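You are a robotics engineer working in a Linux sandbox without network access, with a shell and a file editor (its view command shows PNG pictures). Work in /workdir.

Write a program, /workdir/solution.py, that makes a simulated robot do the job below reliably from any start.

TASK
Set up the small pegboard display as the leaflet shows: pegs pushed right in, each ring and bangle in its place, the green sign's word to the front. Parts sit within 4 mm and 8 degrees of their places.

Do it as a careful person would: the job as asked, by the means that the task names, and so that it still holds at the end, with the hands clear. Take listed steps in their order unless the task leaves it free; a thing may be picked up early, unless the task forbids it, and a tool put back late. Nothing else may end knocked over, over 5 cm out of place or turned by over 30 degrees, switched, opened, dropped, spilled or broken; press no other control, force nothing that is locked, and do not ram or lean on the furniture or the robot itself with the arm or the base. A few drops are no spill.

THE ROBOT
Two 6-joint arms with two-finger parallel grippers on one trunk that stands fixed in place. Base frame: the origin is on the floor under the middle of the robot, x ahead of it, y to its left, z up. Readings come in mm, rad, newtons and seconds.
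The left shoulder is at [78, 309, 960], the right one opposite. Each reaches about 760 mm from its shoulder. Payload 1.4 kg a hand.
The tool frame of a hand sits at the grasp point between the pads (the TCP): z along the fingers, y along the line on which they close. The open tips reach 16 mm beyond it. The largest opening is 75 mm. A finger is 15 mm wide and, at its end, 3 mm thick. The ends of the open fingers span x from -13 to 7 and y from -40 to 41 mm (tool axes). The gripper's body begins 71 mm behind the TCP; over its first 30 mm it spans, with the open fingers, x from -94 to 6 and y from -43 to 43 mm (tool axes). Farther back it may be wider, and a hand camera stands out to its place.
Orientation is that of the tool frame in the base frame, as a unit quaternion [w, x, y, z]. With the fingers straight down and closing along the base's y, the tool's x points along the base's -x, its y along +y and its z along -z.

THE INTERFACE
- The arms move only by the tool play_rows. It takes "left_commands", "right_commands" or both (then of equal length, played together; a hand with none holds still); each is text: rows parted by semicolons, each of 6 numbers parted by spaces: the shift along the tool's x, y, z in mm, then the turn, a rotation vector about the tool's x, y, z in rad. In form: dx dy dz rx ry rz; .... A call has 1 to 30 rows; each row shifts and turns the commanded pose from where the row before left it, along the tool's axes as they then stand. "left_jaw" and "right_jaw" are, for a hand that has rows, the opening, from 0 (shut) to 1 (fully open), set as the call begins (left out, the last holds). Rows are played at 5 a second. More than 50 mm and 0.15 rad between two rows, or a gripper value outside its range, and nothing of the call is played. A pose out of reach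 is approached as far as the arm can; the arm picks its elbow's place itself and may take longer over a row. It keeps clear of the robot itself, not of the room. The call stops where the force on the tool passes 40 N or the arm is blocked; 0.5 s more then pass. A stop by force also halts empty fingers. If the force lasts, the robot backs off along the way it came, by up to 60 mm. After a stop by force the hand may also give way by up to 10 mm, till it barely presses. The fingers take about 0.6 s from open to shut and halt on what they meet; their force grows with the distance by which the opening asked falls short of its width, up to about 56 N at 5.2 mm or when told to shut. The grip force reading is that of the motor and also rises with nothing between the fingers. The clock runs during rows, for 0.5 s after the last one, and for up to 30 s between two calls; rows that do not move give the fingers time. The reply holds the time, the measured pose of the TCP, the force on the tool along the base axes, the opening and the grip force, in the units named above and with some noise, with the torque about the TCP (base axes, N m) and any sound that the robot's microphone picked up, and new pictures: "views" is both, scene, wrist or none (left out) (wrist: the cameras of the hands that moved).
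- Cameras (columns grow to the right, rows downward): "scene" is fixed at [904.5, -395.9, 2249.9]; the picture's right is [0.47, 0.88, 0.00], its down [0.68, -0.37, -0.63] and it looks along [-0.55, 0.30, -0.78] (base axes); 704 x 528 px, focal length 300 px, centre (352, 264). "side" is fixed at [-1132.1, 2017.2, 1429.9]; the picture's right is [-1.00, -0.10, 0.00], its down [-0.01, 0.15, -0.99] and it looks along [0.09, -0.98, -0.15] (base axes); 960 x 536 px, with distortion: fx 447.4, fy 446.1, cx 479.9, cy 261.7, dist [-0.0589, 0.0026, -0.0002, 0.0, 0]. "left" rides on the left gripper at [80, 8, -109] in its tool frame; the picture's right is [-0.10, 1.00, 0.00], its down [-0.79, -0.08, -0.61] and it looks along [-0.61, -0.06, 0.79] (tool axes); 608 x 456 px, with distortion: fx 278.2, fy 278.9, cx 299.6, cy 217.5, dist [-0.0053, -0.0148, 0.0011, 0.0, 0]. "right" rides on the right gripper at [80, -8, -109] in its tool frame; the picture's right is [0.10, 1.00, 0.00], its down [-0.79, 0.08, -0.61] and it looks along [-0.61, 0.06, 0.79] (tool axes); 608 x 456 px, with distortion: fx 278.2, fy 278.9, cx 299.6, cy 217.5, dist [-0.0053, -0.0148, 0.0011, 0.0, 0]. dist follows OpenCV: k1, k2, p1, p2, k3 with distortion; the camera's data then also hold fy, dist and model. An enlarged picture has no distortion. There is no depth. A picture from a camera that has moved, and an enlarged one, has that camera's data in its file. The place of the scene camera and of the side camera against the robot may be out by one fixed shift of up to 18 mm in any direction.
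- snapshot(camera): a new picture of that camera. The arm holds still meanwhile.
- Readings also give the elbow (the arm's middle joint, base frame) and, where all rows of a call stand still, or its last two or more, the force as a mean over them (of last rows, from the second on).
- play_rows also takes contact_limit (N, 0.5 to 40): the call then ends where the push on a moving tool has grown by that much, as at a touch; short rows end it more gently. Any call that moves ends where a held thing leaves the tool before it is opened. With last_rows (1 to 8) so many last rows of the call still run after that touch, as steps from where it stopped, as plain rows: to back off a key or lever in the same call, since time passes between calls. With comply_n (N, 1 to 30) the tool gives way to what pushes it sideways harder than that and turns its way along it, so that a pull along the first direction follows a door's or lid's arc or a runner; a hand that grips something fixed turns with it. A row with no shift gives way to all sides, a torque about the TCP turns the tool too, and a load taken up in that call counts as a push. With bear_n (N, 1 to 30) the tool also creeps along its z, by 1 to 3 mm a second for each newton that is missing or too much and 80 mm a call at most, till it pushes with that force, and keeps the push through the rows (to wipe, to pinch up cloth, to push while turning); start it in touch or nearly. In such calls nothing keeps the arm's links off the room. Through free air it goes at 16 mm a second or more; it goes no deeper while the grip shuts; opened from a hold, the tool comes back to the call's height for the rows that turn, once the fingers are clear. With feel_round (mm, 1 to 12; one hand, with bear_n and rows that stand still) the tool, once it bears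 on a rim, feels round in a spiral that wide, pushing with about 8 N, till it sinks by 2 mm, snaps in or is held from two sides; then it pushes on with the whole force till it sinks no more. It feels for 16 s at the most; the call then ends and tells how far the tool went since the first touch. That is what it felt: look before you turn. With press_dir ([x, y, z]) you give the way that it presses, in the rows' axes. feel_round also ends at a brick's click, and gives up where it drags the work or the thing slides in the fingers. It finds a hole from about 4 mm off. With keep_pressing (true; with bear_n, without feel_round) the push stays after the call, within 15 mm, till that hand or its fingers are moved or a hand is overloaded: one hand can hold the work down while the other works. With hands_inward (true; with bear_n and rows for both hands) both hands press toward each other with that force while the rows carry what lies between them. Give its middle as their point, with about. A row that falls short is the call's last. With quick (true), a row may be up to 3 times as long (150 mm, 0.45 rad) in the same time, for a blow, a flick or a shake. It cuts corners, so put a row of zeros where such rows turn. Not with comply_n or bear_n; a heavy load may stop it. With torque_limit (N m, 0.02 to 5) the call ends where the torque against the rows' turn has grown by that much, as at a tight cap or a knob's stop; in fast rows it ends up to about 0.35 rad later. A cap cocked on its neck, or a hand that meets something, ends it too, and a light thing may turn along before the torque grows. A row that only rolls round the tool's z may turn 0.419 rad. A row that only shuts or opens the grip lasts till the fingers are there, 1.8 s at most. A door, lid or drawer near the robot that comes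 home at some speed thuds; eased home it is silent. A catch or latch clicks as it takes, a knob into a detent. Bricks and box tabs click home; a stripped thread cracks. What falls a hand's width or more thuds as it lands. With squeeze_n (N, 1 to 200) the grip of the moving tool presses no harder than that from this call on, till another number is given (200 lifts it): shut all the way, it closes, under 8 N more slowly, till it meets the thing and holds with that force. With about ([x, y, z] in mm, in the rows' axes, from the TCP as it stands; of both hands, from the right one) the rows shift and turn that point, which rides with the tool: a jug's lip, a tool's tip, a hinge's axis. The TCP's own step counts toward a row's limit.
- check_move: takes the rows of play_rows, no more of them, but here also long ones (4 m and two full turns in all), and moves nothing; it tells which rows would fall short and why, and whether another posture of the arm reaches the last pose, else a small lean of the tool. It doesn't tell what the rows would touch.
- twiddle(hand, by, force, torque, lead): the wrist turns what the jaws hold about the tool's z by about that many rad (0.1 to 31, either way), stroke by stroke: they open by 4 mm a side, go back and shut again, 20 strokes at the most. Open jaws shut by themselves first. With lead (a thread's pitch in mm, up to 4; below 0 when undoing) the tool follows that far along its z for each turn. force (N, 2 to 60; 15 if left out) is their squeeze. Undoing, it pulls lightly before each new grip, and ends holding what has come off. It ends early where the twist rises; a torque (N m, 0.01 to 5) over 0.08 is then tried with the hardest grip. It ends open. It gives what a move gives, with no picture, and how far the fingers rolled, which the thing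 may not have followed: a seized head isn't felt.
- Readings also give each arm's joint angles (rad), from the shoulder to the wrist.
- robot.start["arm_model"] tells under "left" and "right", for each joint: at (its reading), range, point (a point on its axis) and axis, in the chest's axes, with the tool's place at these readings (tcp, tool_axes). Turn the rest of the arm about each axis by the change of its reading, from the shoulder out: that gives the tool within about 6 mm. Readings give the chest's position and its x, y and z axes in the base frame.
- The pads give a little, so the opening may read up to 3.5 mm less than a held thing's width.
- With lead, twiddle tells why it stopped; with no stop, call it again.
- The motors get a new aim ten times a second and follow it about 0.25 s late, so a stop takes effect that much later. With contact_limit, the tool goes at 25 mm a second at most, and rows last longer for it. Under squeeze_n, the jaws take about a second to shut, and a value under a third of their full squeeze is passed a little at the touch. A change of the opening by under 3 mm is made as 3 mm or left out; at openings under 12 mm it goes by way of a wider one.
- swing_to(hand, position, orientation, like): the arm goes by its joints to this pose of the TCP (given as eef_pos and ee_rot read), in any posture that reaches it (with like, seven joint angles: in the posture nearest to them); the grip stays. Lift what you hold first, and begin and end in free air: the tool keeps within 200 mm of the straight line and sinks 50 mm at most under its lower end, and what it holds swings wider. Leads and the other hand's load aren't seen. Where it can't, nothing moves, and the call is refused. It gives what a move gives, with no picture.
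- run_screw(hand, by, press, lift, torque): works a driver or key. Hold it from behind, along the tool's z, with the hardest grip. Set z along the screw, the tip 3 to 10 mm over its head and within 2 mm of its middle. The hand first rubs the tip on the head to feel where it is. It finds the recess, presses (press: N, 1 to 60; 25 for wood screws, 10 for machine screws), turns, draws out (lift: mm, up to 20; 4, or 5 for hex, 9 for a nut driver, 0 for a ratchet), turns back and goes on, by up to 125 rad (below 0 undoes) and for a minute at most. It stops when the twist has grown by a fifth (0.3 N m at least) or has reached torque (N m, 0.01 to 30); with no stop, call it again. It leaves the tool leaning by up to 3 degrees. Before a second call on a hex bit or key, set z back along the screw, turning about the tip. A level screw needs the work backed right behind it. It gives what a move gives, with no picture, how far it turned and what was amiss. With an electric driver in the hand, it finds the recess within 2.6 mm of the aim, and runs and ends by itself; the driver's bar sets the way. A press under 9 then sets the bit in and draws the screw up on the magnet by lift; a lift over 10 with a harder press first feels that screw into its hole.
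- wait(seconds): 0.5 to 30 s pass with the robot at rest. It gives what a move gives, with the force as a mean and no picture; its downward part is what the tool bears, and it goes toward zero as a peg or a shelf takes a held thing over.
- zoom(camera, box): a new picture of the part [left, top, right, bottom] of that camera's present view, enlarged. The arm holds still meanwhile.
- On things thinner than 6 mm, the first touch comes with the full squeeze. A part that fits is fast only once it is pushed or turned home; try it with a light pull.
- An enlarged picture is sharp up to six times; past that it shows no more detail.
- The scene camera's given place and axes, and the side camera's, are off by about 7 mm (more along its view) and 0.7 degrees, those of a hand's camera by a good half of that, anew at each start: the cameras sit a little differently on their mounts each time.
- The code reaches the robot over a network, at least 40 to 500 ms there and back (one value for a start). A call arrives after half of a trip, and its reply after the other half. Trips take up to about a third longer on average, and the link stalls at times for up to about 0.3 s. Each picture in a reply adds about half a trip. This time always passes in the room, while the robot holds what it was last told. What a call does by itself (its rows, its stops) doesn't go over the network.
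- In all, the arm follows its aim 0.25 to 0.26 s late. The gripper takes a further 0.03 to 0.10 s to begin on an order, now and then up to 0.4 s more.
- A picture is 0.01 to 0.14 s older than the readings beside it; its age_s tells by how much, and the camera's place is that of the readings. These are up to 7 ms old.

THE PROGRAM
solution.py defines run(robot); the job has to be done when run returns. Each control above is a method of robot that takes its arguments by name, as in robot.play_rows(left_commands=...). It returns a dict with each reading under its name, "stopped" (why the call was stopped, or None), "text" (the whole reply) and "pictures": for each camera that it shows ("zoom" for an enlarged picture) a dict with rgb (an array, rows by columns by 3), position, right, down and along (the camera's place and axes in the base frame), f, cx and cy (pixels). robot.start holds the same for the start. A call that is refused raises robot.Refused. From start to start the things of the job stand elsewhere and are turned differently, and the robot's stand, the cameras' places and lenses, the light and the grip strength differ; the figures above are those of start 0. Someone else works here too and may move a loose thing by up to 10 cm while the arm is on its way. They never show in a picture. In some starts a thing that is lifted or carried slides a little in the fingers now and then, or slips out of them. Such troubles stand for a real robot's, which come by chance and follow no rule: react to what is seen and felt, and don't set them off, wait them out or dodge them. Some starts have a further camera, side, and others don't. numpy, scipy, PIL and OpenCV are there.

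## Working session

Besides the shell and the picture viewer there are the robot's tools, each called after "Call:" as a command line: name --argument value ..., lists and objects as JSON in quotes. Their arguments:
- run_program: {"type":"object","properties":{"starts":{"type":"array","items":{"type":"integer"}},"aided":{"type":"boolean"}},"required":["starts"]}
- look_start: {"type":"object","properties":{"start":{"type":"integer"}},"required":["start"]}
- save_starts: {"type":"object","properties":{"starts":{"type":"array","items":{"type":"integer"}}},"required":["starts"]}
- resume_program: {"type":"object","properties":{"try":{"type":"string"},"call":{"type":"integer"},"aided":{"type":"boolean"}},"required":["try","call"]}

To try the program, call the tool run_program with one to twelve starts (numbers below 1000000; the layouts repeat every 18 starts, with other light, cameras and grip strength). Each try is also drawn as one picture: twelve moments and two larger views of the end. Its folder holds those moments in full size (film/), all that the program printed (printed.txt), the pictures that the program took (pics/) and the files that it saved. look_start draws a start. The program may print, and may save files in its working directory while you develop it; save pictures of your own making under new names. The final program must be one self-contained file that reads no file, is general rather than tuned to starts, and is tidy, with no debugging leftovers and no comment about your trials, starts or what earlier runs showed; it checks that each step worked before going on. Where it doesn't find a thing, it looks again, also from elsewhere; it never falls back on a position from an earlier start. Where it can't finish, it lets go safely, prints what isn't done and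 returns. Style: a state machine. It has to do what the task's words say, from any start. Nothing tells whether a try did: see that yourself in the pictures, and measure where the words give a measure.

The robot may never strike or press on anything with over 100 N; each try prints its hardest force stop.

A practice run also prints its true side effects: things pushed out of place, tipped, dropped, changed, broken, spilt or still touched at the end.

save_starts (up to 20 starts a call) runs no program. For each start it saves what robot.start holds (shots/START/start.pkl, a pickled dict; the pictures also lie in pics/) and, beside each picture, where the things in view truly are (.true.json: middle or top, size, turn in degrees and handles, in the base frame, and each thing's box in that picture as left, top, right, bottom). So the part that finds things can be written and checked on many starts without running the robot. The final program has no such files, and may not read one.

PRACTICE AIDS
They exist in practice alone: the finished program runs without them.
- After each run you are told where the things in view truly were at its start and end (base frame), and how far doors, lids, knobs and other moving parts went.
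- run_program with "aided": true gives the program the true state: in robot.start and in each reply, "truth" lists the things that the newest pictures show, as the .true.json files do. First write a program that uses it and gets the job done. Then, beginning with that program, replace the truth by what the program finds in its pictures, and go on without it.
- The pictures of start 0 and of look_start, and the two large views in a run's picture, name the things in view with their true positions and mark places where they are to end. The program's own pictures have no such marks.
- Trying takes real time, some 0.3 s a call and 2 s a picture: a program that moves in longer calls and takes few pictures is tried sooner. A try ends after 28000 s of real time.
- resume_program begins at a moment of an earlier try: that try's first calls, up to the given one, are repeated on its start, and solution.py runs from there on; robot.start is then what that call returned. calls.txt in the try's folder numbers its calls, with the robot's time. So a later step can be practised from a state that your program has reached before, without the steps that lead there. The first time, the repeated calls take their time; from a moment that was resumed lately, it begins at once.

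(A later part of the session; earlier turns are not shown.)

View /workdir/tmp/m.png

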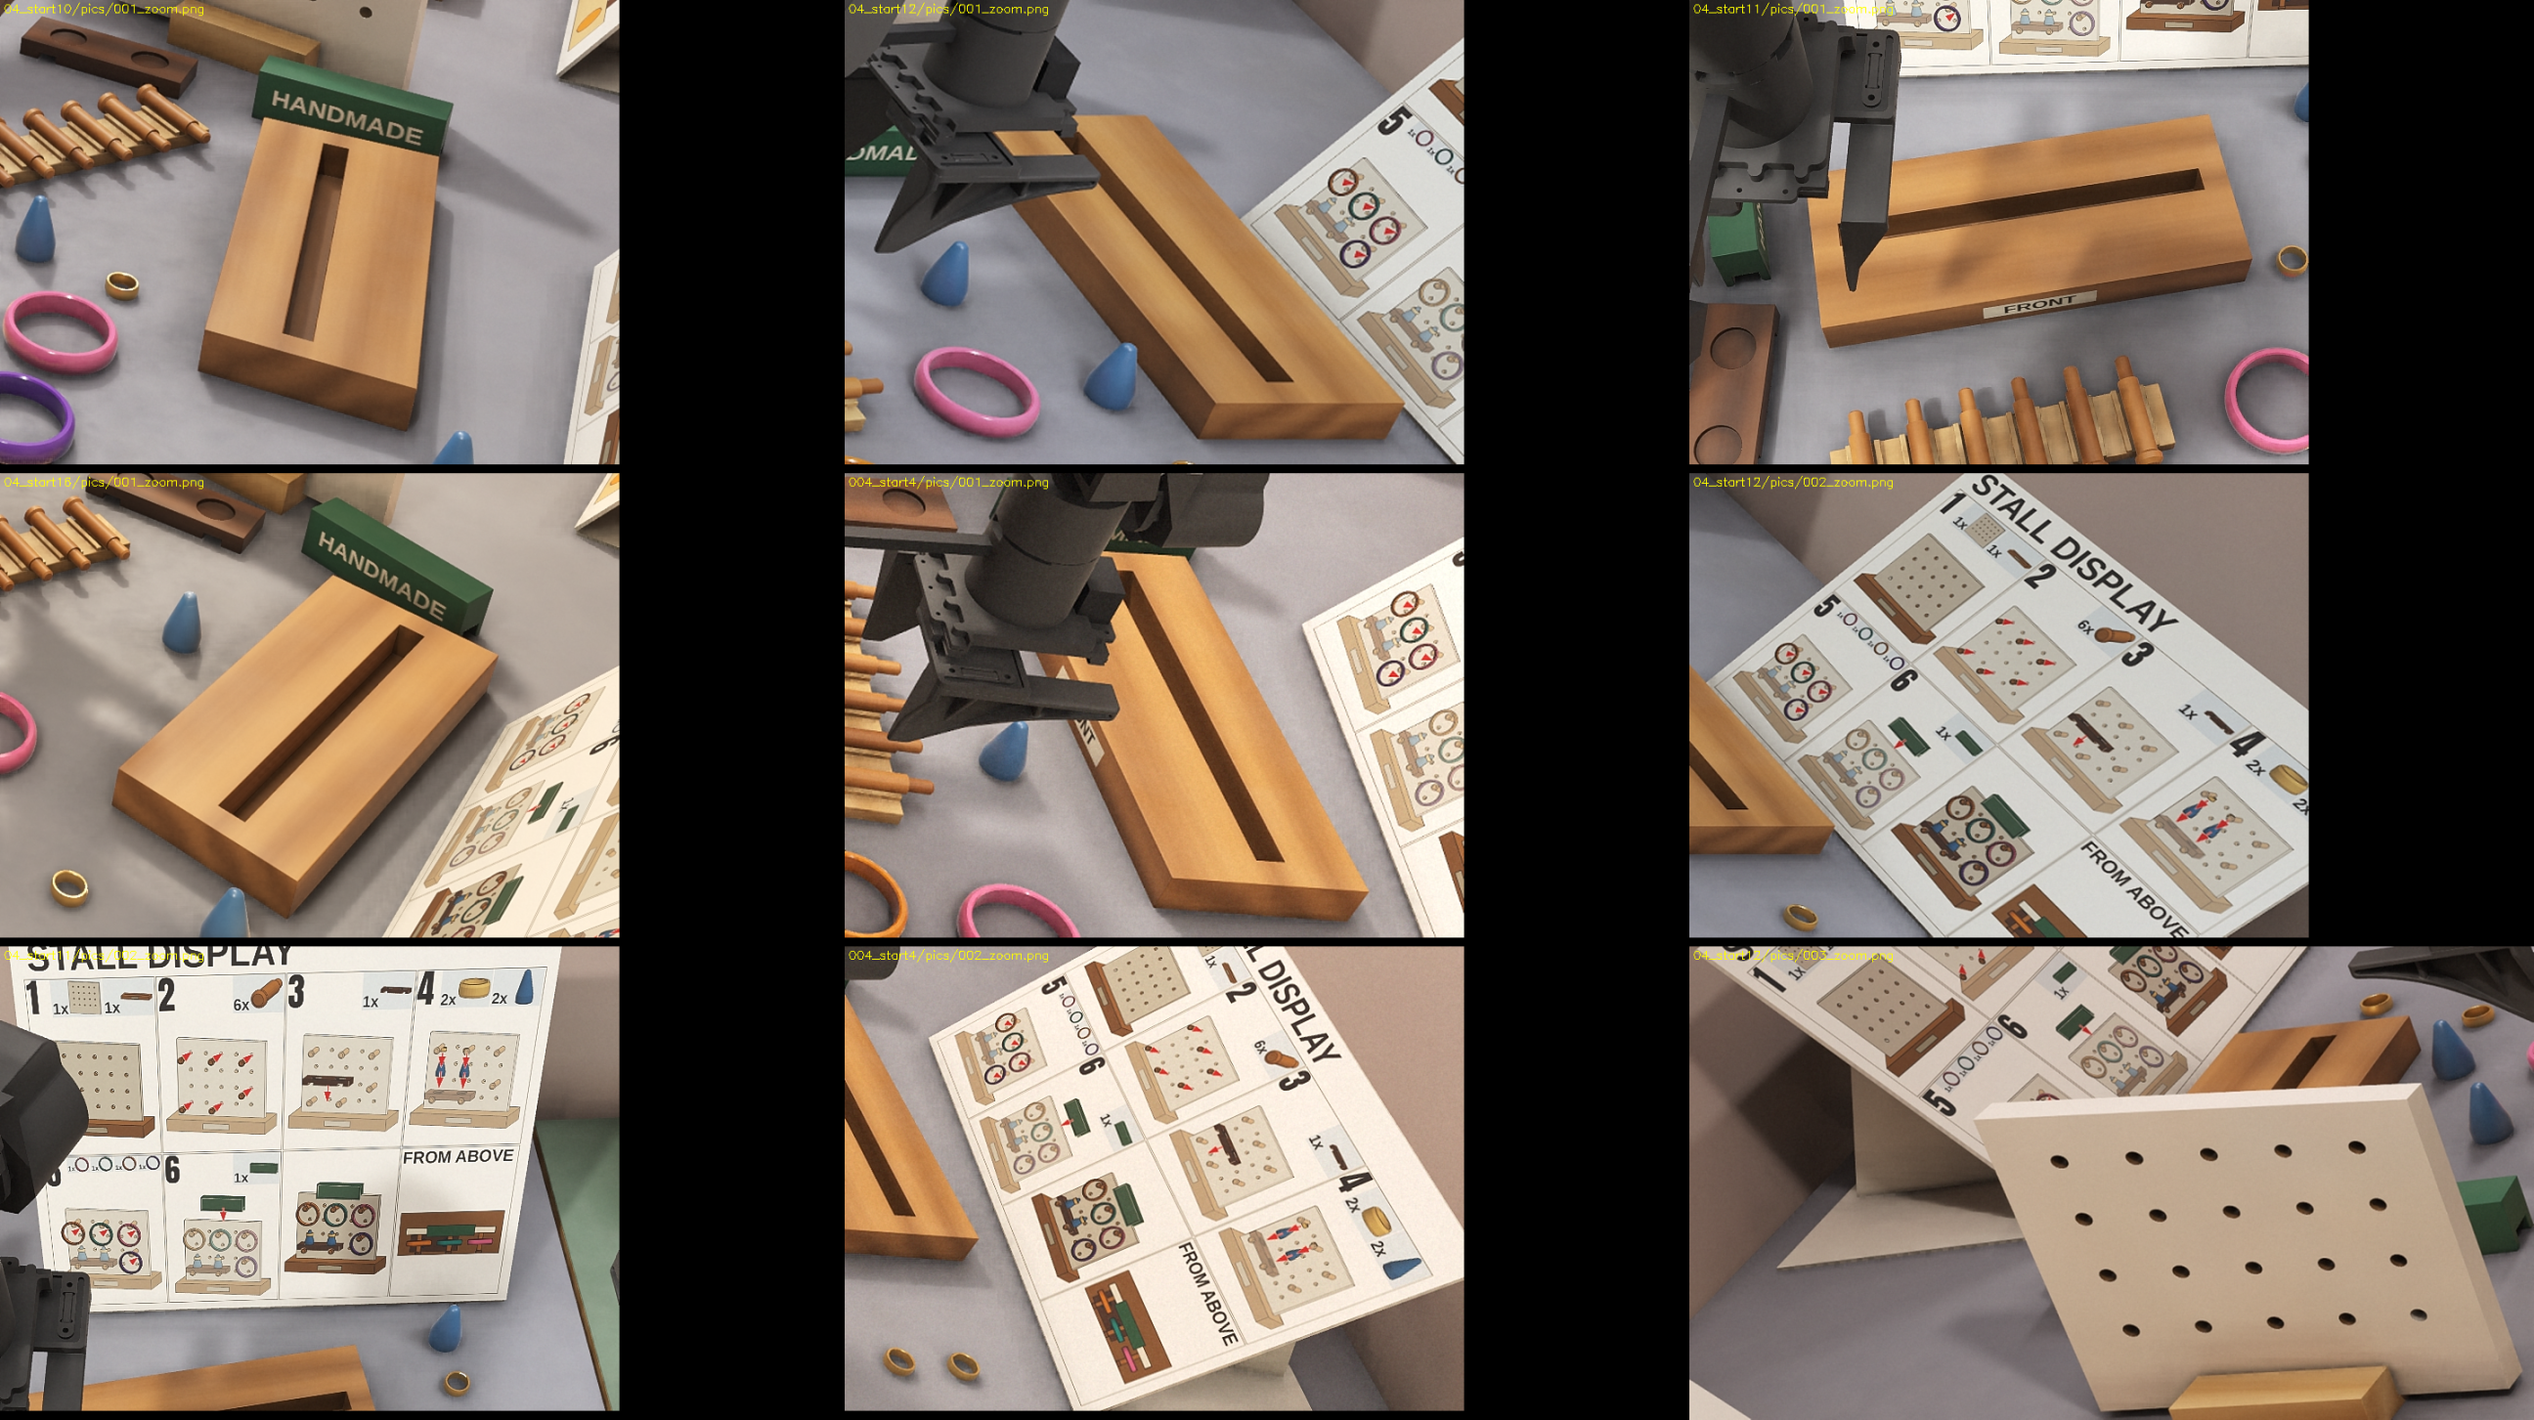

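```bash
cd /workdir; cat > dev/base.py <<'E'
import numpy as np, pickle, time
from scipy.spatial.transform import Rotation as Rot
np.set_printoptions(precision=2,suppress=True,linewidth=200)
def T_(R=None,p=None):
    T=np.eye(4)
    if R is not None: T[:3,:3]=R
    if p is not None: T[:3,3]=p
    return T
def inv(T):
    return T_(T[:3,:3].T,-T[:3,:3].T@T[:3,3])
def rv(v): return Rot.from_rotvec(v).as_matrix()
def lg(R): return Rot.from_matrix(R).as_rotvec()
def pose_of(r,h):
    q=r[h+'_ee_rot']; return T_(Rot.from_quat([q[1],q[2],q[3],q[0]]).as_matrix(),r[h+'_eef_pos'])
def ori(yaw,pitch,roll=0):
    "yaw: heading, pitch: lean from straight down toward the heading; degrees"
    d=np.radians
    return rv([0,0,d(yaw)])@rv([0,-d(pitch),0])@np.diag([-1.,1,-1])@rv([0,0,d(roll)])
J=[0,1,3,4,5,6]
class Kin:
    def __init__(s,start,h):
        m=start['arm_model'][h]
        s.q0=np.array(m['at'])[J]; s.rng=np.array(m['range'])[J]
        c=np.array(start['chest position'])
        s.pt=np.array(m['point'])[J]+c; s.ax=np.array(m['axis'])[J]; s.ax/=np.linalg.norm(s.ax,axis=1)[:,None]
        s.M=T_(Rot.from_matrix(np.array(m['tool_axes']).T).as_matrix(),np.array(m['tcp'])+c)
    def fk(s,q,full=False):
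        T=np.eye(4); P=[];A=[]
        for i in range(6):
            P.append(T[:3,:3]@s.pt[i]+T[:3,3]); A.append(T[:3,:3]@s.ax[i])
            R=rv(s.ax[i]*(q[i]-s.q0[i])); T=T@T_(R,s.pt[i]-R@s.pt[i])
        T=T@s.M
        return (T,np.array(P),np.array(A)) if full else T
    def jac(s,q):
        T,P,A=s.fk(q,True)
        return T,np.vstack([np.cross(A,T[:3,3]-P).T,A.T])
    def ik(s,G,q,it=60):
        q=np.array(q,float); W=np.array([1,1,1,200,200,200.])
        for _ in range(it):
            T,Jc=s.jac(q); e=np.r_[G[:3,3]-T[:3,3],lg(G[:3,:3]@T[:3,:3].T)]*W
            if np.linalg.norm(e)<0.05: break
            Jc=Jc*W[:,None]
            d=np.linalg.solve(Jc.T@Jc+np.eye(6)*25,Jc.T@e); d*=min(1,0.4/np.abs(d).max())
            q=np.clip(q+d,s.rng[:,0],s.rng[:,1])
        return q,np.linalg.norm(e)
class Bot:
    def __init__(s,robot):
        s.robot=robot; s.r=robot.start; s.log=[]; s.n=0
        s.kin={h:Kin(robot.start,h) for h in('left','right')}
        s.cmd={h:pose_of(s.r,h) for h in s.kin}
        s.rec('start',{},s.r)
    def rec(s,name,kw,r):
        d={k:v for k,v in r.items() if k!='pictures'}
        d['pics']={c:{k:v for k,v in p.items() if k!='rgb'} for c,p in r.get('pictures',{}).items()}
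        s.log.append(dict(n=s.n,name=name,kw=kw,r=d,cmd={h:c.copy() for h,c in s.cmd.items()}))
    def call(s,name,**kw):
        s.n+=1
        r=getattr(s.robot,name)(**kw)
        if 'left_eef_pos' in r or 'right_eef_pos' in r: s.r={**s.r,**r}
        s.rec(name,kw,r); return r
    def save(s): pickle.dump(s.log,open('log.pkl','wb'))
    def pose(s,h): return pose_of(s.r,h)
    def q(s,h): return np.array(s.r[h+'_joint angles'])[J]
    def rows(s,h,poses,jaw=None,**kw):
        out=[];A=s.cmd[h]
        for B in poses:
            D=inv(A)@B; out.append(' '.join('%.3f'%x for x in D[:3,3])+' '+' '.join('%.5f'%x for x in lg(D[:3,:3]))); A=B
        s.cmd[h]=A
        kw[h+'_commands']='; '.join(out)
        if jaw is not None: kw[h+'_jaw']=jaw
        return s.call('play_rows',**kw)
    def line(s,A,B,step=30,ang=0.12):
        w=lg(A[:3,:3].T@B[:3,:3]); n=max(1,int(np.ceil(max(np.linalg.norm(B[:3,3]-A[:3,3])/step,np.linalg.norm(w)/ang))))
        return [T_(A[:3,:3]@rv(w*k/n),A[:3,3]+(B[:3,3]-A[:3,3])*k/n) for k in range(1,n+1)]
    def move(s,h,B,step=30,ang=0.12,hold=0,**kw):
        P=s.line(s.cmd[h],B,step,ang)+[B]*hold
        for i in range(0,len(P),30): r=s.rows(h,P[i:i+30],**(kw if i+30>=len(P) else {k:v for k,v in kw.items() if k!='views'}))
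        return r
    def err(s,h,G=None):
        G=s.cmd[h] if G is None else G; T=s.pose(h)
        return np.r_[T[:3,3]-G[:3,3],np.degrees(lg(T[:3,:3]@G[:3,:3].T))]
E
cat > solution.py <<'E'
import sys; sys.path.insert(0,'/workdir/dev')
from base import *
def run(robot):
    b=Bot(robot); h='right'; K=b.kin[h]
    def rep(tag):
        qc,_=K.ik(b.cmd[h],b.q(h))
        print(tag,'t',b.r['clock'],'err',b.err(h),'dq(mrad)',(b.q(h)-qc)*1000,'F',b.r[h+'_force'],'fkerr',(K.fk(b.q(h))[:3,3]-b.pose(h)[:3,3]), b.r['stopped'])
    r=b.move(h,b.cmd[h]); print(r['text']); rep('zero')
    for i in range(2): b.move(h,b.cmd[h]); rep('zero')
    G=T_(ori(15,45),[480,-150,900])
    r=b.move(h,G); print(r['text']); rep('go')
    for i in range(2): b.move(h,b.cmd[h]); rep('zero')
    b.call('wait',seconds=2); rep('wait')
    for ax in (0,1,2):
      for sg in (1,-1):
        for i in range(10):
            G=G.copy(); G[ax,3]+=sg*1.0; b.move(h,G); rep('step%d %d'%(ax,sg))
    for p in ([550,-100,850],[400,-250,850],[600,-50,950],[480,-150,900]):
        b.move(h,T_(ori(15,45),p)); rep('go')
        b.move(h,b.cmd[h],hold=3); rep('hold')
    print(b.call('check_move',right_commands='0 0 300 0 0 0; 0 0 300 0 0 0')['text'])
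    b.save()
E
```

```text
(no output)
```

Call:
run_program --starts '[0]' --aided true

```text
start 0: the program ran to its end; ended at 85 s after 76 calls; force stops 0; side effects: none; picture: runs/005_start0/film.png
truly, at the start (base frame, mm): display foot middle [670.0, -21.0, 757.0], turned -86.0 degrees; small pegboard middle [653.0, 291.0, 865.0], turned -4.0 degrees; display peg middle [397.0, 30.0, 759.0], turned -82.0 degrees; display peg middle [403.0, -7.0, 759.0], turned -82.0 degrees; display peg middle [408.0, -43.0, 759.0], turned -82.0 degrees; display peg middle [413.0, -79.0, 759.0], turned -82.0 degrees; display peg middle [418.0, -114.0, 759.0], turned -82.0 degrees; display peg middle [423.0, -150.0, 759.0], turned -82.0 degrees; ring shelf middle [494.0, 96.0, 748.0], turned -1.0 degrees; ring cone middle [677.0, -271.0, 764.0], turned 8.0 degrees; wide band ring middle [546.0, -162.0, 744.0], turned -110.0 degrees; ring cone middle [530.0, -71.0, 764.0], turned 106.0 degrees; wide band ring middle [608.0, -239.0, 744.0], turned -110.0 degrees; resin bangle middle [495.0, -332.0, 748.0], turned -93.0 degrees; resin bangle middle [410.0, -230.0, 748.0], turned -90.0 degrees; resin bangle middle [391.0, -342.0, 748.0], turned -113.0 degrees
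truly, at the end (base frame, mm): display foot middle [670.0, -21.0, 757.0], turned -86.0 degrees; small pegboard middle [653.0, 291.0, 865.0], turned -4.0 degrees; display peg middle [397.0, 30.0, 759.0], turned -82.0 degrees; display peg middle [403.0, -7.0, 759.0], turned -82.0 degrees; display peg middle [408.0, -43.0, 759.0], turned -82.0 degrees; display peg middle [413.0, -79.0, 759.0], turned -82.0 degrees; display peg middle [418.0, -114.0, 759.0], turned -82.0 degrees; display peg middle [423.0, -150.0, 759.0], turned -82.0 degrees; ring shelf middle [494.0, 96.0, 748.0], turned -1.0 degrees; ring cone middle [677.0, -271.0, 764.0], turned 8.0 degrees; wide band ring middle [546.0, -162.0, 744.0], turned -110.0 degrees; ring cone middle [530.0, -71.0, 764.0], turned 106.0 degrees; wide band ring middle [608.0, -239.0, 744.0], turned -110.0 degrees; resin bangle middle [495.0, -332.0, 748.0], turned -93.0 degrees; resin bangle middle [410.0, -230.0, 748.0], turned -90.0 degrees; resin bangle middle [391.0, -342.0, 748.0], turned -113.0 degrees
.2   0.48  0.13] None
step2 -1 t 63.7 err [-2.8  -0.5  -5.9  -0.27  1.04 -0.26] dq(mrad) [2.63 9.36 1.92 8.89 2.03 5.7 ] F [-0.1, 0.2, -2.4] fkerr [-0.3   0.48  0.03] None
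step2 -1 t 64.6 err [-2.8  -0.4  -5.   -0.27  1.04 -0.26] dq(mrad) [ 2.63  7.66 -0.33 12.85  2.03  5.7 ] F [0.6, 0.5, -0.5] fkerr [-0.3   0.38  0.13] None
step2 -1 t 65.6 err [-2.8  -0.4  -4.   -0.27  1.04 -0.26] dq(mrad) [ 2.61  6.09 -2.6  15.66  1.94  5.72] F [1.0, 0.6, -0.3] fkerr [-0.11  0.45  0.26] None
step2 -1 t 66.6 err [-2.7  -0.4  -3.   -0.27  1.04 -0.26] dq(mrad) [ 2.61  4.36 -4.8  19.59  1.94  5.72] F [0.8, 0.0, -0.5] fkerr [-0.21  0.45  0.26] None
step2 -1 t 67.5 err [-1.9  -0.1  -1.5  -0.14  0.8  -0.21] dq(mrad) [ 2.62  2.55 -7.   17.6   1.96  5.71] F [1.7, 0.9, -1.0] fkerr [0.13 0.59 0.57] None
step2 -1 t 68.5 err [-1.7   0.   -0.4  -0.14  0.8  -0.21] dq(mrad) [ 2.61  2.83 -9.21 21.53  1.95  5.71] F [1.2, 1.4, 0.7] fkerr [-0.18  0.45 -0.37] None
step2 -1 t 69.5 err [-1.    0.    1.   -0.1   0.55 -0.21] dq(mrad) [  0.62   1.03 -10.39  20.5   -0.02   5.69] F [0.4, 1.1, 3.3] fkerr [-0.03  0.17 -0.47] None
go t 71.1 err [-1.6  -2.3   3.8   0.33 -0.06  0.44] dq(mrad) [ -6.87 -15.16  10.87   2.42 -13.84  -7.56] F [-8.2, -5.1, 0.5] fkerr [ 0.03 -0.17 -0.45] None
hold t 72.6 err [-1.2  -2.    3.5   0.33 -0.06  0.44] dq(mrad) [ -6.87 -14.16   9.89   2.4  -13.83  -7.55] F [-3.7, -1.2, 0.0] fkerr [-0.17 -0.39 -0.3 ] None
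go t 75.0 err [-0.4   1.   -4.8  -0.22  1.41 -0.21] dq(mrad) [  5.92  21.82 -12.31  15.19   6.26   4.76] F [6.1, 2.2, -0.6] fkerr [-0.68  0.09 -0.45] None
hold t 76.6 err [-0.8   0.3  -5.2  -0.22  1.41 -0.21] dq(mrad) [  4.92  21.82 -11.31  13.19   6.26   4.76] F [3.6, 0.9, -0.9] fkerr [-0.2   0.45 -0.1 ] None
go t 79.3 err [ 0.7  -2.8   7.2   0.59 -0.39  0.52] dq(mrad) [ -8.45 -16.19   6.99  -3.23 -16.32  -8.89] F [-11.8, -6.1, -3.0] fkerr [-0.08  0.1  -0.36] None
hold t 80.9 err [ 0.9  -2.6   7.6   0.61 -0.54  0.53] dq(mrad) [ -8.45 -16.19   3.99  -3.22 -16.32  -8.89] F [-6.5, -4.1, -1.9] fkerr [0.24 0.15 0.41] None
go t 82.9 err [-1.1  -0.9  -4.9  -0.41  1.28 -0.3 ] dq(mrad) [ -1.37  14.96 -11.4   19.62   2.03   3.7 ] F [5.6, 2.4, -0.4] fkerr [ 0.17 -0.29 -0.01] None
hold t 84.5 err [-1.2  -1.   -5.1  -0.52  1.27 -0.35] dq(mrad) [ -1.37  14.96 -10.4   19.62   4.03   3.7 ] F [2.9, 2.4, 0.1] fkerr [ 0.07 -0.62 -0.16] None
right hand would fall short: row 2 (row 2: the arm is stretched; short by 283.0 mm and 0.0 rad; no clear posture reaches the last pose from here)
```

```bash
cd /workdir; cat runs/005_start0/printed.txt | cut -c1-190
```

```text
clock: 0.9
left_eef_pos: [279.3, 432.8, 964.7]
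left_ee_rot: [-0.009, -0.002, 1.0, 0.008]
left_force: [0.1, 0.5, -0.2]
left_mean force: [0.34, 0.29, -0.2]
left_wrist_torque: [-0.01, 0.02, 0.01]
left_finger_gap: 74.9
left_gripper_force: 0.0
left_joint angles: [-0.456, 0.098, 0.0, 1.787, 1.267, 1.592, -0.452]
left_elbow: [100.9, 319.8, 1222.8]
right_eef_pos: [239.3, -488.0, 965.9]
right_ee_rot: [-0.001, 0.0, 1.0, -0.004]
right_force: [0.1, 0.6, -0.1]
right_mean force: [-0.45, 0.29, -0.16]
right_wrist_torque: [0.01, 0.01, -0.03]
right_finger_gap: 74.9
right_gripper_force: 0.1
right_joint angles: [-0.696, 0.073, 0.0, 1.806, 1.258, 1.576, -0.698]
right_elbow: [90.0, -325.2, 1223.0]
right joints allow a turn about the tool's z of: [2.967, -1.396]
chest position: [-0.1, 0.0, 960.1]
chest axes: [[1.0, 0.0, 0.0], [0.0, 1.0, 0.0], [0.0, 0.0, 1.0]]
zero t 0.9 err [ 0.  -0.1  0.   0.   0.   0. ] dq(mrad) [-0.77 -0.47  0.06 -0.69 -2.32 -2.83] F [0.1, 0.6, -0.1] fkerr [0.22 0.04 0.01] None
zero t 1.9 err [ 0.  -0.1  0.   0.   0.   0. ] dq(mrad) [-0.77 -0.47  0.06 -0.69 -2.32 -2.83] F [0.8, 0.6, -1.1] fkerr [0.22 0.04 0.01] None
zero t 2.8 err [ 0.  -0.1  0.   0.   0.   0. ] dq(mrad) [-0.77 -0.47  0.06 -0.69 -2.32 -2.83] F [-0.5, 0.2, 0.3] fkerr [0.22 0.04 0.01] None
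clock: 6.6
left_eef_pos: [279.1, 433.0, 964.7]
left_ee_rot: [-0.009, -0.002, 1.0, 0.008]
left_force: [-0.3, -0.4, -0.3]
left_wrist_torque: [-0.02, -0.03, 0.04]
left_finger_gap: 74.9
left_gripper_force: 0.0
left_joint angles: [-0.457, 0.098, 0.0, 1.787, 1.267, 1.592, -0.452]
left_elbow: [100.9, 319.8, 1222.8]
right_eef_pos: [474.8, -152.5, 898.9]
right_ee_rot: [0.372, -0.123, 0.919, 0.051]
right_force: [-5.5, -2.5, -0.4]
right_wrist_torque: [-0.03, 0.06, 0.01]
right_finger_gap: 74.9
right_gripper_force: 0.1
right_joint angles: [0.358, 0.23, 0.0, 2.054, 0.089, 1.634, 0.068]
right_elbow: [135.1, -272.0, 1216.9]
right joints allow a turn about the tool's z of: [1.92, -2.094]
chest position: [-0.1, 0.0, 960.1]
chest axes: [[1.0, 0.0, 0.0], [0.0, 1.0, 0.0], [0.0, 0.0, 1.0]]
go t 6.6 err [-5.2  -2.5  -1.1  -0.11  0.91  0.3 ] dq(mrad) [ -4.4  -11.95  10.5   15.63  -7.94  -3.4 ] F [-5.5, -2.5, -0.4] fkerr [ 0.04 -0.25  0.18] None
zero t 7.6 err [-5.2  -2.6  -1.4  -0.11  0.91  0.3 ] dq(mrad) [ -4.4  -11.94  10.5   15.63  -9.94  -3.41] F [-3.3, -1.3, 0.9] fkerr [-0.07  0.17  0.47] None
zero t 8.5 err [-5.1  -2.5  -1.4  -0.11  0.91  0.3 ] dq(mrad) [-4.39 -9.91 10.51 15.59 -9.93 -3.42] F [-3.5, -1.9, 0.3] fkerr [-0.28  0.02 -0.37] None
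wait t 11.3 err [-4.9  -2.4  -1.2  -0.05  0.77  0.2 ] dq(mrad) [-4.4  -9.93  9.52 15.59 -7.94 -3.4 ] F [-3.7, -1.6, 0.5] fkerr [-0.07 -0.28 -0.2 ] None
step0 1 t 12.3 err [-4.8  -2.   -1.3  -0.05  0.77  0.2 ] dq(mrad) [-3.4  -9.16  9.67 14.72 -9.24 -2.7 ] F [-3.6, -1.7, 0.7] fkerr [-0.32 -0.   -0.35] None
step0 1 t 13.2 err [-5.7  -2.   -1.2  -0.05  0.77  0.2 ] dq(mrad) [ -2.42 -12.43  11.79  13.91  -8.57  -1.98] F [-3.2, -3.0, -1.7] fkerr [0.18 0.22 0.27] None
step0 1 t 14.2 err [-4.4  -1.1   0.6   0.04  0.52  0.35] dq(mrad) [ -1.44 -12.69   8.96  13.05  -7.89  -1.26] F [-2.7, -1.9, -0.3] fkerr [-0.22  0.03 -0.28] None
step0 1 t 15.2 err [-4.2  -1.2   0.6   0.1   0.42  0.24] dq(mrad) [ -2.48 -11.94   8.15  10.17  -7.22  -0.56] F [-4.3, -1.9, -0.1] fkerr [ 0.52 -0.1   0.11] None
step0 1 t 16.1 err [-4.4  -1.5   0.8   0.1   0.42  0.24] dq(mrad) [ -1.51 -15.19  10.28   9.33  -6.54  -1.86] F [-4.9, -1.3, -0.9] fkerr [0.33 0.34 0.63] None
step0 1 t 17.1 err [-3.9  -1.6   0.6   0.14  0.43  0.14] dq(mrad) [ -2.56 -13.42   9.51   8.38  -5.87  -1.19] F [-5.5, -2.5, -0.2] fkerr [0.33 0.04 0.51] None
step0 1 t 18.1 err [-4.3  -1.4  -0.7   0.02  0.56  0.09] dq(mrad) [-1.6  -9.63 10.75  7.39 -5.19 -0.52] F [-5.0, -1.2, -0.8] fkerr [ 0.22  0.02 -0.1 ] None
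step0 1 t 19.1 err [-4.5  -0.8  -0.4   0.14  0.43  0.14] dq(mrad) [ -0.65 -10.86  12.96   6.46  -4.52   0.17] F [-3.8, -1.2, -0.5] fkerr [-0.1  -0.4  -0.53] None
step0 1 t 20.1 err [-4.2  -0.7  -0.1   0.16  0.32  0.13] dq(mrad) [  0.3  -11.11  12.19   5.51  -3.86   0.85] F [-3.2, -0.8, -0.3] fkerr [-0.08 -0.02 -0.31] None
step0 1 t 21.0 err [-3.3  -0.4   1.    0.18  0.18  0.14] dq(mrad) [  0.24 -12.36   9.42   4.57  -3.2    1.52] F [-4.0, -1.0, 0.0] fkerr [ 0.12 -0.02  0.27] None
step0 -1 t 22.0 err [-2.2  -0.5   1.2   0.12  0.17 -0.01] dq(mrad) [-0.7  -9.12  5.22  5.49 -3.86  0.85] F [-3.5, -0.9, 0.0] fkerr [0.02 0.08 0.07] None
step0 -1 t 23.0 err [-1.5   0.6   1.5   0.18  0.18  0.14] dq(mrad) [ 1.36 -5.88  1.02  6.4  -4.52  2.19] F [1.4, -0.1, 0.8] fkerr [-0.15  0.35 -0.23] None
step0 -1 t 23.9 err [-0.4   0.1   1.5   0.18  0.18  0.14] dq(mrad) [-1.59 -2.65 -3.19  7.34 -5.19 -0.49] F [0.9, 0.7, 0.2] fkerr [ 0.07 -0.09 -0.23] None
step0 -1 t 24.9 err [0.5  0.5  1.6  0.18 0.18 0.14] dq(mrad) [-0.54  0.59 -7.39  8.24 -5.86  0.84] F [0.4, -0.1, 0.3] fkerr [-0.15  0.45 -0.33] None
step0 -1 t 25.9 err [1.3  1.3  1.5  0.18 0.18 0.14] dq(mrad) [  0.5    3.82 -11.59   9.16  -4.54   0.15] F [1.3, 0.1, 0.0] fkerr [-0.15  0.18 -0.22] None
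step0 -1 t 26.9 err [1.2  0.6  0.2  0.11 0.32 0.24] dq(mrad) [ -2.45   5.05 -12.78  10.07  -7.2   -0.52] F [3.3, 2.2, 0.1] fkerr [0.37 0.06 0.84] None
step0 -1 t 27.9 err [ 1.8   1.   -0.1   0.1   0.42  0.24] dq(mrad) [ -1.42   8.28 -14.95  12.97  -5.88  -1.22] F [4.4, 0.6, -0.3] fkerr [-0.39 -0.17  0.15] None
step0 -1 t 28.8 err [ 1.3   0.3  -1.7  -0.04  0.66  0.2 ] dq(mrad) [ -2.38  11.52 -16.14  13.87  -8.55  -1.93] F [2.5, 0.5, -0.2] fkerr [0.12 0.52 0.65] None
step0 -1 t 29.8 err [ 1.7   0.6  -2.1  -0.05  0.77  0.2 ] dq(mrad) [ -3.34  14.75 -18.32  14.78  -7.22  -2.62] F [4.3, 1.4, 0.0] fkerr [ 0.23 -0.32  0.34] None
step0 -1 t 30.7 err [ 0.6  -0.5  -3.5  -0.08  1.02  0.2 ] dq(mrad) [ -4.32  16.03 -15.5   15.62  -7.88  -3.35] F [4.1, 1.6, 0.2] fkerr [0.36 0.04 0.07] None
step1 1 t 31.7 err [ 0.5  -1.2  -3.7  -0.08  1.02  0.2 ] dq(mrad) [ -4.9   14.81 -13.87  15.1   -9.68  -5.2 ] F [2.9, 1.2, -0.1] fkerr [0.16 0.58 0.27] None
step1 1 t 32.7 err [ 0.6  -1.8  -3.7  -0.13  1.01  0.3 ] dq(mrad) [ -7.48  13.58 -12.26  14.6  -11.47  -7.06] F [3.1, 0.8, -0.4] fkerr [0.06 0.18 0.27] None
step1 1 t 33.7 err [ 0.3  -1.2  -3.5  -0.13  1.01  0.3 ] dq(mrad) [ -7.07  12.33 -10.59  14.05 -12.3   -6.91] F [2.0, 0.0, -0.5] fkerr [-0.06 -0.23  0.08] None
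step1 1 t 34.6 err [-0.4  -1.2  -3.8  -0.07  1.02  0.45] dq(mrad) [ -5.67  11.06  -8.91  13.5  -12.14  -6.74] F [2.5, 0.5, -0.7] fkerr [0.12 0.22 0.39] None
step1 1 t 35.6 err [-0.8  -1.1  -3.9  -0.07  1.02  0.45] dq(mrad) [ -5.25   9.78  -7.21  12.93 -11.97  -5.58] F [-0.6, -0.4, -0.7] fkerr [0.13 0.2  0.5 ] None
step1 1 t 36.6 err [-0.9  -1.8  -3.7  -0.07  1.02  0.45] dq(mrad) [ -7.86   8.37  -5.44  12.4  -13.9   -7.32] F [1.1, -0.7, 0.1] fkerr [ 0.23 -0.1   0.3 ] None
step1 1 t 37.5 err [-1.1  -1.8  -3.8  -0.05  0.87  0.46] dq(mrad) [ -6.43   7.08  -3.74  11.84 -13.71  -7.14] F [0.1, -0.3, -2.0] fkerr [-0.1   0.34  0.42] None
step1 1 t 38.5 err [-1.7  -0.9  -3.4  -0.09  0.87  0.57] dq(mrad) [ -3.96   5.91  -2.09  11.22 -12.41  -6.06] F [0.9, -1.4, -1.3] fkerr [-0.15  0.19  0.03] None
step1 1 t 39.5 err [-1.8  -1.5  -3.3  -0.09  0.87  0.57] dq(mrad) [ -5.52   4.61  -0.36  10.65 -12.21  -5.89] F [1.1, -0.9, -0.7] fkerr [-0.12 -0.02 -0.05] None
step1 1 t 40.4 err [-2.4  -1.2  -3.5  -0.09  0.87  0.57] dq(mrad) [ -4.07   3.29   1.39  10.05 -12.02  -5.69] F [0.1, -1.5, -0.1] fkerr [-0.06  0.13  0.16] None
step1 -1 t 41.4 err [-2.4  -0.3  -3.4  -0.09  0.87  0.57] dq(mrad) [ -3.53   4.59  -0.33  10.62 -10.24  -3.87] F [0.1, 0.1, -1.1] fkerr [ 0.25 -0.61  0.06] None
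step1 -1 t 42.4 err [-1.6  -0.4  -3.   -0.05  0.92  0.45] dq(mrad) [ -2.97   5.9   -2.06  11.19 -10.46  -2.05] F [5.4, 2.0, -0.7] fkerr [-0.34 -0.03 -0.35] None
step1 -1 t 43.3 err [-1.7   0.6  -3.3  -0.05  0.92  0.45] dq(mrad) [-0.42  7.19 -3.77 11.74 -8.69 -0.21] F [-0.4, -0.1, 0.2] fkerr [-0.24 -0.03 -0.05] None
step1 -1 t 44.3 err [-1.5   1.1  -3.2  -0.01  0.92  0.34] dq(mrad) [ 1.15  8.47 -5.48 12.31 -6.89 -0.36] F [1.0, -0.3, 0.3] fkerr [-0.26 -0.04 -0.15] None
step1 -1 t 45.3 err [-1.6   1.4  -3.2  -0.01  0.92  0.34] dq(mrad) [ 1.71  9.75 -7.17 12.87 -5.11  1.48] F [1.2, 1.0, -0.2] fkerr [ 0.15 -0.17 -0.15] None
step1 -1 t 46.2 err [-1.6   2.4  -3.2  -0.01  0.92  0.34] dq(mrad) [ 4.27 10.02 -8.85 13.42 -3.33  3.33] F [1.7, 0.9, -0.2] fkerr [ 0.21 -0.15  0.27] None
step1 -1 t 47.2 err [-1.3   3.   -3.2  -0.07  0.92  0.19] dq(mrad) [  4.83  11.28 -10.52  13.97  -1.54   5.17] F [2.2, 0.9, -1.1] fkerr [ 0.22 -0.59  0.27] None
step1 -1 t 48.2 err [-0.9   2.4  -2.9  -0.03  0.92  0.09] dq(mrad) [  4.41  12.53 -12.17  14.5   -1.74   6.99] F [4.3, 1.9, -0.3] fkerr [ 0.18  0.07 -0.04] None
step1 -1 t 49.1 err [-0.4   1.3  -3.2  -0.09  0.91 -0.06] dq(mrad) [  3.    13.8  -11.83  15.04   0.1    5.85] F [2.6, 2.2, -0.7] fkerr [-0.27  0.13 -0.46] None
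step1 -1 t 50.1 err [-1.    1.6  -3.9  -0.21  1.   -0.1 ] dq(mrad) [  4.59  13.07 -10.46  15.54   1.89   7.71] F [5.5, 3.4, 0.6] fkerr [-0.29  0.12  0.02] None
step2 1 t 51.1 err [-1.    1.1  -4.6  -0.21  1.   -0.1 ] dq(mrad) [ 4.59 14.85 -8.32 11.62  1.89  7.71] F [3.4, 2.0, -1.3] fkerr [-0.29  0.62 -0.28] None
step2 1 t 52.0 err [-1.    1.1  -5.6  -0.21  1.   -0.1 ] dq(mrad) [ 2.6  14.59 -6.13  7.7   1.92  7.7 ] F [2.5, 2.0, -0.1] fkerr [ 0.13 -0.18  0.57] None
step2 1 t 53.0 err [-0.9   1.   -6.   -0.15  0.91 -0.21] dq(mrad) [ 2.61 14.33 -3.93  3.77  1.95  5.71] F [3.2, 1.9, -2.6] fkerr [ 0.17 -0.12  0.82] None
step2 1 t 54.0 err [-0.9   1.   -6.8  -0.15  0.91 -0.21] dq(mrad) [ 2.61 16.1  -1.77 -0.16  1.95  5.71] F [3.0, 1.5, -2.0] fkerr [ 0.17 -0.12  0.62] None
step2 1 t 55.0 err [-0.8   1.   -6.   -0.12  0.69 -0.22] dq(mrad) [ 2.6  14.82  0.47 -2.12  1.94  7.7 ] F [2.5, 0.8, -2.2] fkerr [-0.16 -0.11 -0.18] None
step2 1 t 55.9 err [-1.    0.9  -6.5  -0.12  0.69 -0.22] dq(mrad) [ 2.63 14.36  2.92 -4.11  2.03  7.7 ] F [2.5, 1.2, -1.0] fkerr [-0.23 -0.11 -0.1 ] None
step2 1 t 56.9 err [-0.8   0.3  -7.6  -0.14  0.8  -0.21] dq(mrad) [ 2.63 16.04  4.19 -8.06  2.03  5.7 ] F [0.2, 1.3, -1.8] fkerr [-0.11  0.52  0.36] None
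step2 1 t 57.9 err [-2.6   0.2  -9.   -0.27  1.04 -0.26] dq(mrad) [ 2.63 15.71  6.48 -4.01  2.03  5.7 ] F [0.7, 0.4, -2.2] fkerr [0.29 0.08 0.53] None
step2 1 t 58.8 err [ -2.8    0.   -10.1   -0.33   1.14  -0.15] dq(mrad) [ 2.63 17.36  8.77 -5.96  2.03  5.7 ] F [-0.2, 0.8, -2.7] fkerr [0.1  0.13 0.36] None
step2 1 t 59.8 err [ -3.    -0.5  -10.1   -0.33   1.14  -0.15] dq(mrad) [ 2.63 16.   11.09 -6.91  2.03  5.7 ] F [1.0, 0.5, -3.1] fkerr [-0.1   0.48  0.23] None
step2 -1 t 60.8 err [-2.9  -0.6  -9.   -0.33  1.14 -0.15] dq(mrad) [ 2.63 14.36  8.77 -2.96  2.03  5.7 ] F [-0.2, 1.6, -1.9] fkerr [-0.2   0.58  0.13] None
step2 -1 t 61.7 err [-2.9  -0.6  -8.   -0.27  1.04 -0.26] dq(mrad) [ 0.63 12.71  6.48  0.99  2.03  5.7 ] F [1.4, 0.5, -1.5] fkerr [ 0.1  -0.25  0.13] None
step2 -1 t 62.7 err [-2.9  -0.5  -7.   -0.27  1.04 -0.26] dq(mrad) [ 2.63 11.04  4.19  4.94  2.03  5.7 ] F [0.1, 0.2, -1.5] fkerr [-0.2   0.48  0.13] None
step2 -1 t 63.7 err [-2.8  -0.5  -5.9  -0.27  1.04 -0.26] dq(mrad) [2.63 9.36 1.92 8.89 2.03 5.7 ] F [-0.1, 0.2, -2.4] fkerr [-0.3   0.48  0.03] None
step2 -1 t 64.6 err [-2.8  -0.4  -5.   -0.27  1.04 -0.26] dq(mrad) [ 2.63  7.66 -0.33 12.85  2.03  5.7 ] F [0.6, 0.5, -0.5] fkerr [-0.3   0.38  0.13] None
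step2 -1 t 65.6 err [-2.8  -0.4  -4.   -0.27  1.04 -0.26] dq(mrad) [ 2.61  6.09 -2.6  15.66  1.94  5.72] F [1.0, 0.6, -0.3] fkerr [-0.11  0.45  0.26] None
step2 -1 t 66.6 err [-2.7  -0.4  -3.   -0.27  1.04 -0.26] dq(mrad) [ 2.61  4.36 -4.8  19.59  1.94  5.72] F [0.8, 0.0, -0.5] fkerr [-0.21  0.45  0.26] None
step2 -1 t 67.5 err [-1.9  -0.1  -1.5  -0.14  0.8  -0.21] dq(mrad) [ 2.62  2.55 -7.   17.6   1.96  5.71] F [1.7, 0.9, -1.0] fkerr [0.13 0.59 0.57] None
step2 -1 t 68.5 err [-1.7   0.   -0.4  -0.14  0.8  -0.21] dq(mrad) [ 2.61  2.83 -9.21 21.53  1.95  5.71] F [1.2, 1.4, 0.7] fkerr [-0.18  0.45 -0.37] None
step2 -1 t 69.5 err [-1.    0.    1.   -0.1   0.55 -0.21] dq(mrad) [  0.62   1.03 -10.39  20.5   -0.02   5.69] F [0.4, 1.1, 3.3] fkerr [-0.03  0.17 -0.47] None
go t 71.1 err [-1.6  -2.3   3.8   0.33 -0.06  0.44] dq(mrad) [ -6.87 -15.16  10.87   2.42 -13.84  -7.56] F [-8.2, -5.1, 0.5] fkerr [ 0.03 -0.17 -0.45] None
hold t 72.6 err [-1.2  -2.    3.5   0.33 -0.06  0.44] dq(mrad) [ -6.87 -14.16   9.89   2.4  -13.83  -7.55] F [-3.7, -1.2, 0.0] fkerr [-0.17 -0.39 -0.3 ] None
go t 75.0 err [-0.4   1.   -4.8  -0.22  1.41 -0.21] dq(mrad) [  5.92  21.82 -12.31  15.19   6.26   4.76] F [6.1, 2.2, -0.6] fkerr [-0.68  0.09 -0.45] None
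hold t 76.6 err [-0.8   0.3  -5.2  -0.22  1.41 -0.21] dq(mrad) [  4.92  21.82 -11.31  13.19   6.26   4.76] F [3.6, 0.9, -0.9] fkerr [-0.2   0.45 -0.1 ] None
go t 79.3 err [ 0.7  -2.8   7.2   0.59 -0.39  0.52] dq(mrad) [ -8.45 -16.19   6.99  -3.23 -16.32  -8.89] F [-11.8, -6.1, -3.0] fkerr [-0.08  0.1  -0.36] None
hold t 80.9 err [ 0.9  -2.6   7.6   0.61 -0.54  0.53] dq(mrad) [ -8.45 -16.19   3.99  -3.22 -16.32  -8.89] F [-6.5, -4.1, -1.9] fkerr [0.24 0.15 0.41] None
go t 82.9 err [-1.1  -0.9  -4.9  -0.41  1.28 -0.3 ] dq(mrad) [ -1.37  14.96 -11.4   19.62   2.03   3.7 ] F [5.6, 2.4, -0.4] fkerr [ 0.17 -0.29 -0.01] None
hold t 84.5 err [-1.2  -1.   -5.1  -0.52  1.27 -0.35] dq(mrad) [ -1.37  14.96 -10.4   19.62   4.03   3.7 ] F [2.9, 2.4, 0.1] fkerr [ 0.07 -0.62 -0.16] None
right hand would fall short: row 2 (row 2: the arm is stretched; short by 283.0 mm and 0.0 rad; no clear posture reaches the last pose from here)
```

```bash
cd /workdir; cat >> dev/base.py <<'E'
def cam_T(p):
    return T_(Rot.from_matrix(np.array([p['right'],p['down'],p['along']]).T).as_matrix(),np.array(p['position']))
def proj(C,p,X):
    X=np.atleast_2d(X); Y=(X-C[:3,3])@C[:3,:3]; x=Y[:,:2]/Y[:,2:]
    if 'dist' in p:
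        k1,k2,p1,p2,k3=p['dist']; r2=(x**2).sum(1,keepdims=True); a,b=x[:,:1],x[:,1:]
        x=x*(1+k1*r2+k2*r2**2+k3*r2**3)+np.c_[2*p1*a*b+p2*(r2+2*a*a),p1*(r2+2*b*b)+2*p2*a*b]
    return x*[p['f'],p.get('fy',p['f'])]+[p['cx'],p['cy']],Y[:,2]
def jmove(b,h,q1,**kw):
    K=b.kin[h]; q0,_=K.ik(b.cmd[h],b.q(h))
    n=int(np.ceil(np.abs(q1-q0).max()/0.05))+1
    while True:
        P=[K.fk(q0+(q1-q0)*k/n) for k in range(n+1)]
        if max(np.linalg.norm(P[i+1][:3,3]-P[i][:3,3]) for i in range(n))<40 and max(np.linalg.norm(lg(P[i+1][:3,:3].T@P[i][:3,:3])) for i in range(n))<0.14: break
        n+=2
    P=P[1:]+[P[-1]]*2
    for i in range(0,len(P),30): r=b.rows(h,P[i:i+30],**(kw if i+30>=len(P) else {}))
    return r
E
cat > solution.py <<'E'
import sys; sys.path.insert(0,'/workdir/dev')
from base import *
def run(robot):
    b=Bot(robot); h='right'; K=b.kin[h]
    tr={t['name']:t for t in robot.start['truth']}
    B=np.array(tr['small pegboard']['centre']); y=np.radians(tr['small pegboard']['yaw'])
    cs=np.array([B+rv([0,0,y])@[a*130,-9,c*117] for a in(-1,1) for c in(-1,1)])
    p=robot.start['pictures'][h]; X=inv(pose_of(robot.start,h))@cam_T(p); print(X)
    rng=np.random.default_rng(1); qs=[]
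    def safe(q):
        T,P,A=K.fk(q,True)
        pts=np.array([T@[x,yy,z,1] for x,yy,z in[(0,0,16),(100,0,-109),(-94,43,-71),(-94,-43,-71)]])[:,:3]
        pts=np.vstack([pts,P[3:]])
        return pts[:,2].min()>860 and pts[:,1].max()<B[1]-130 and pts[:,0].min()>230 and pts[:,0].max()<680 and pts[:,2].max()<1350
    while len(qs)<45:
        q=rng.uniform([-0.6,-0.6,0.8,-1.3,0.4,-1.9],[1.3,1.2,2.9,1.3,2.7,1.9])
        if not safe(q): continue
        uv,z=proj(K.fk(q)@X,p,cs)
        if z.min()<100 or z.max()>650 or uv[:,0].min()<30 or uv[:,0].max()>578 or uv[:,1].min()<20 or uv[:,1].max()>205: continue
        qs.append(q)
    cur=b.q(h)
    b.move(h,T_(ori(0,20),[380,-350,1000]),jaw=1)
    while qs:
        cur=b.q(h); qs.sort(key=lambda q:np.abs(q-cur).sum()); q=qs.pop(0)
        if not all(safe(cur+(q-cur)*t) for t in np.linspace(0.1,1,10)): print('skip'); continue
        r=jmove(b,h,q)
        uv,z=proj(b.pose(h)@X,p,cs); lo=np.maximum(uv.min(0)-25,0); hi=np.minimum(uv.max(0)+25,[608,456])
        b.call('zoom',camera=h,box=[int(lo[0]),int(lo[1]),int(hi[0]),int(hi[1])])
        print(b.n,q,(b.q(h)-q)*1000,r['stopped'])
    b.save()
E
```

```text
(no output)
```

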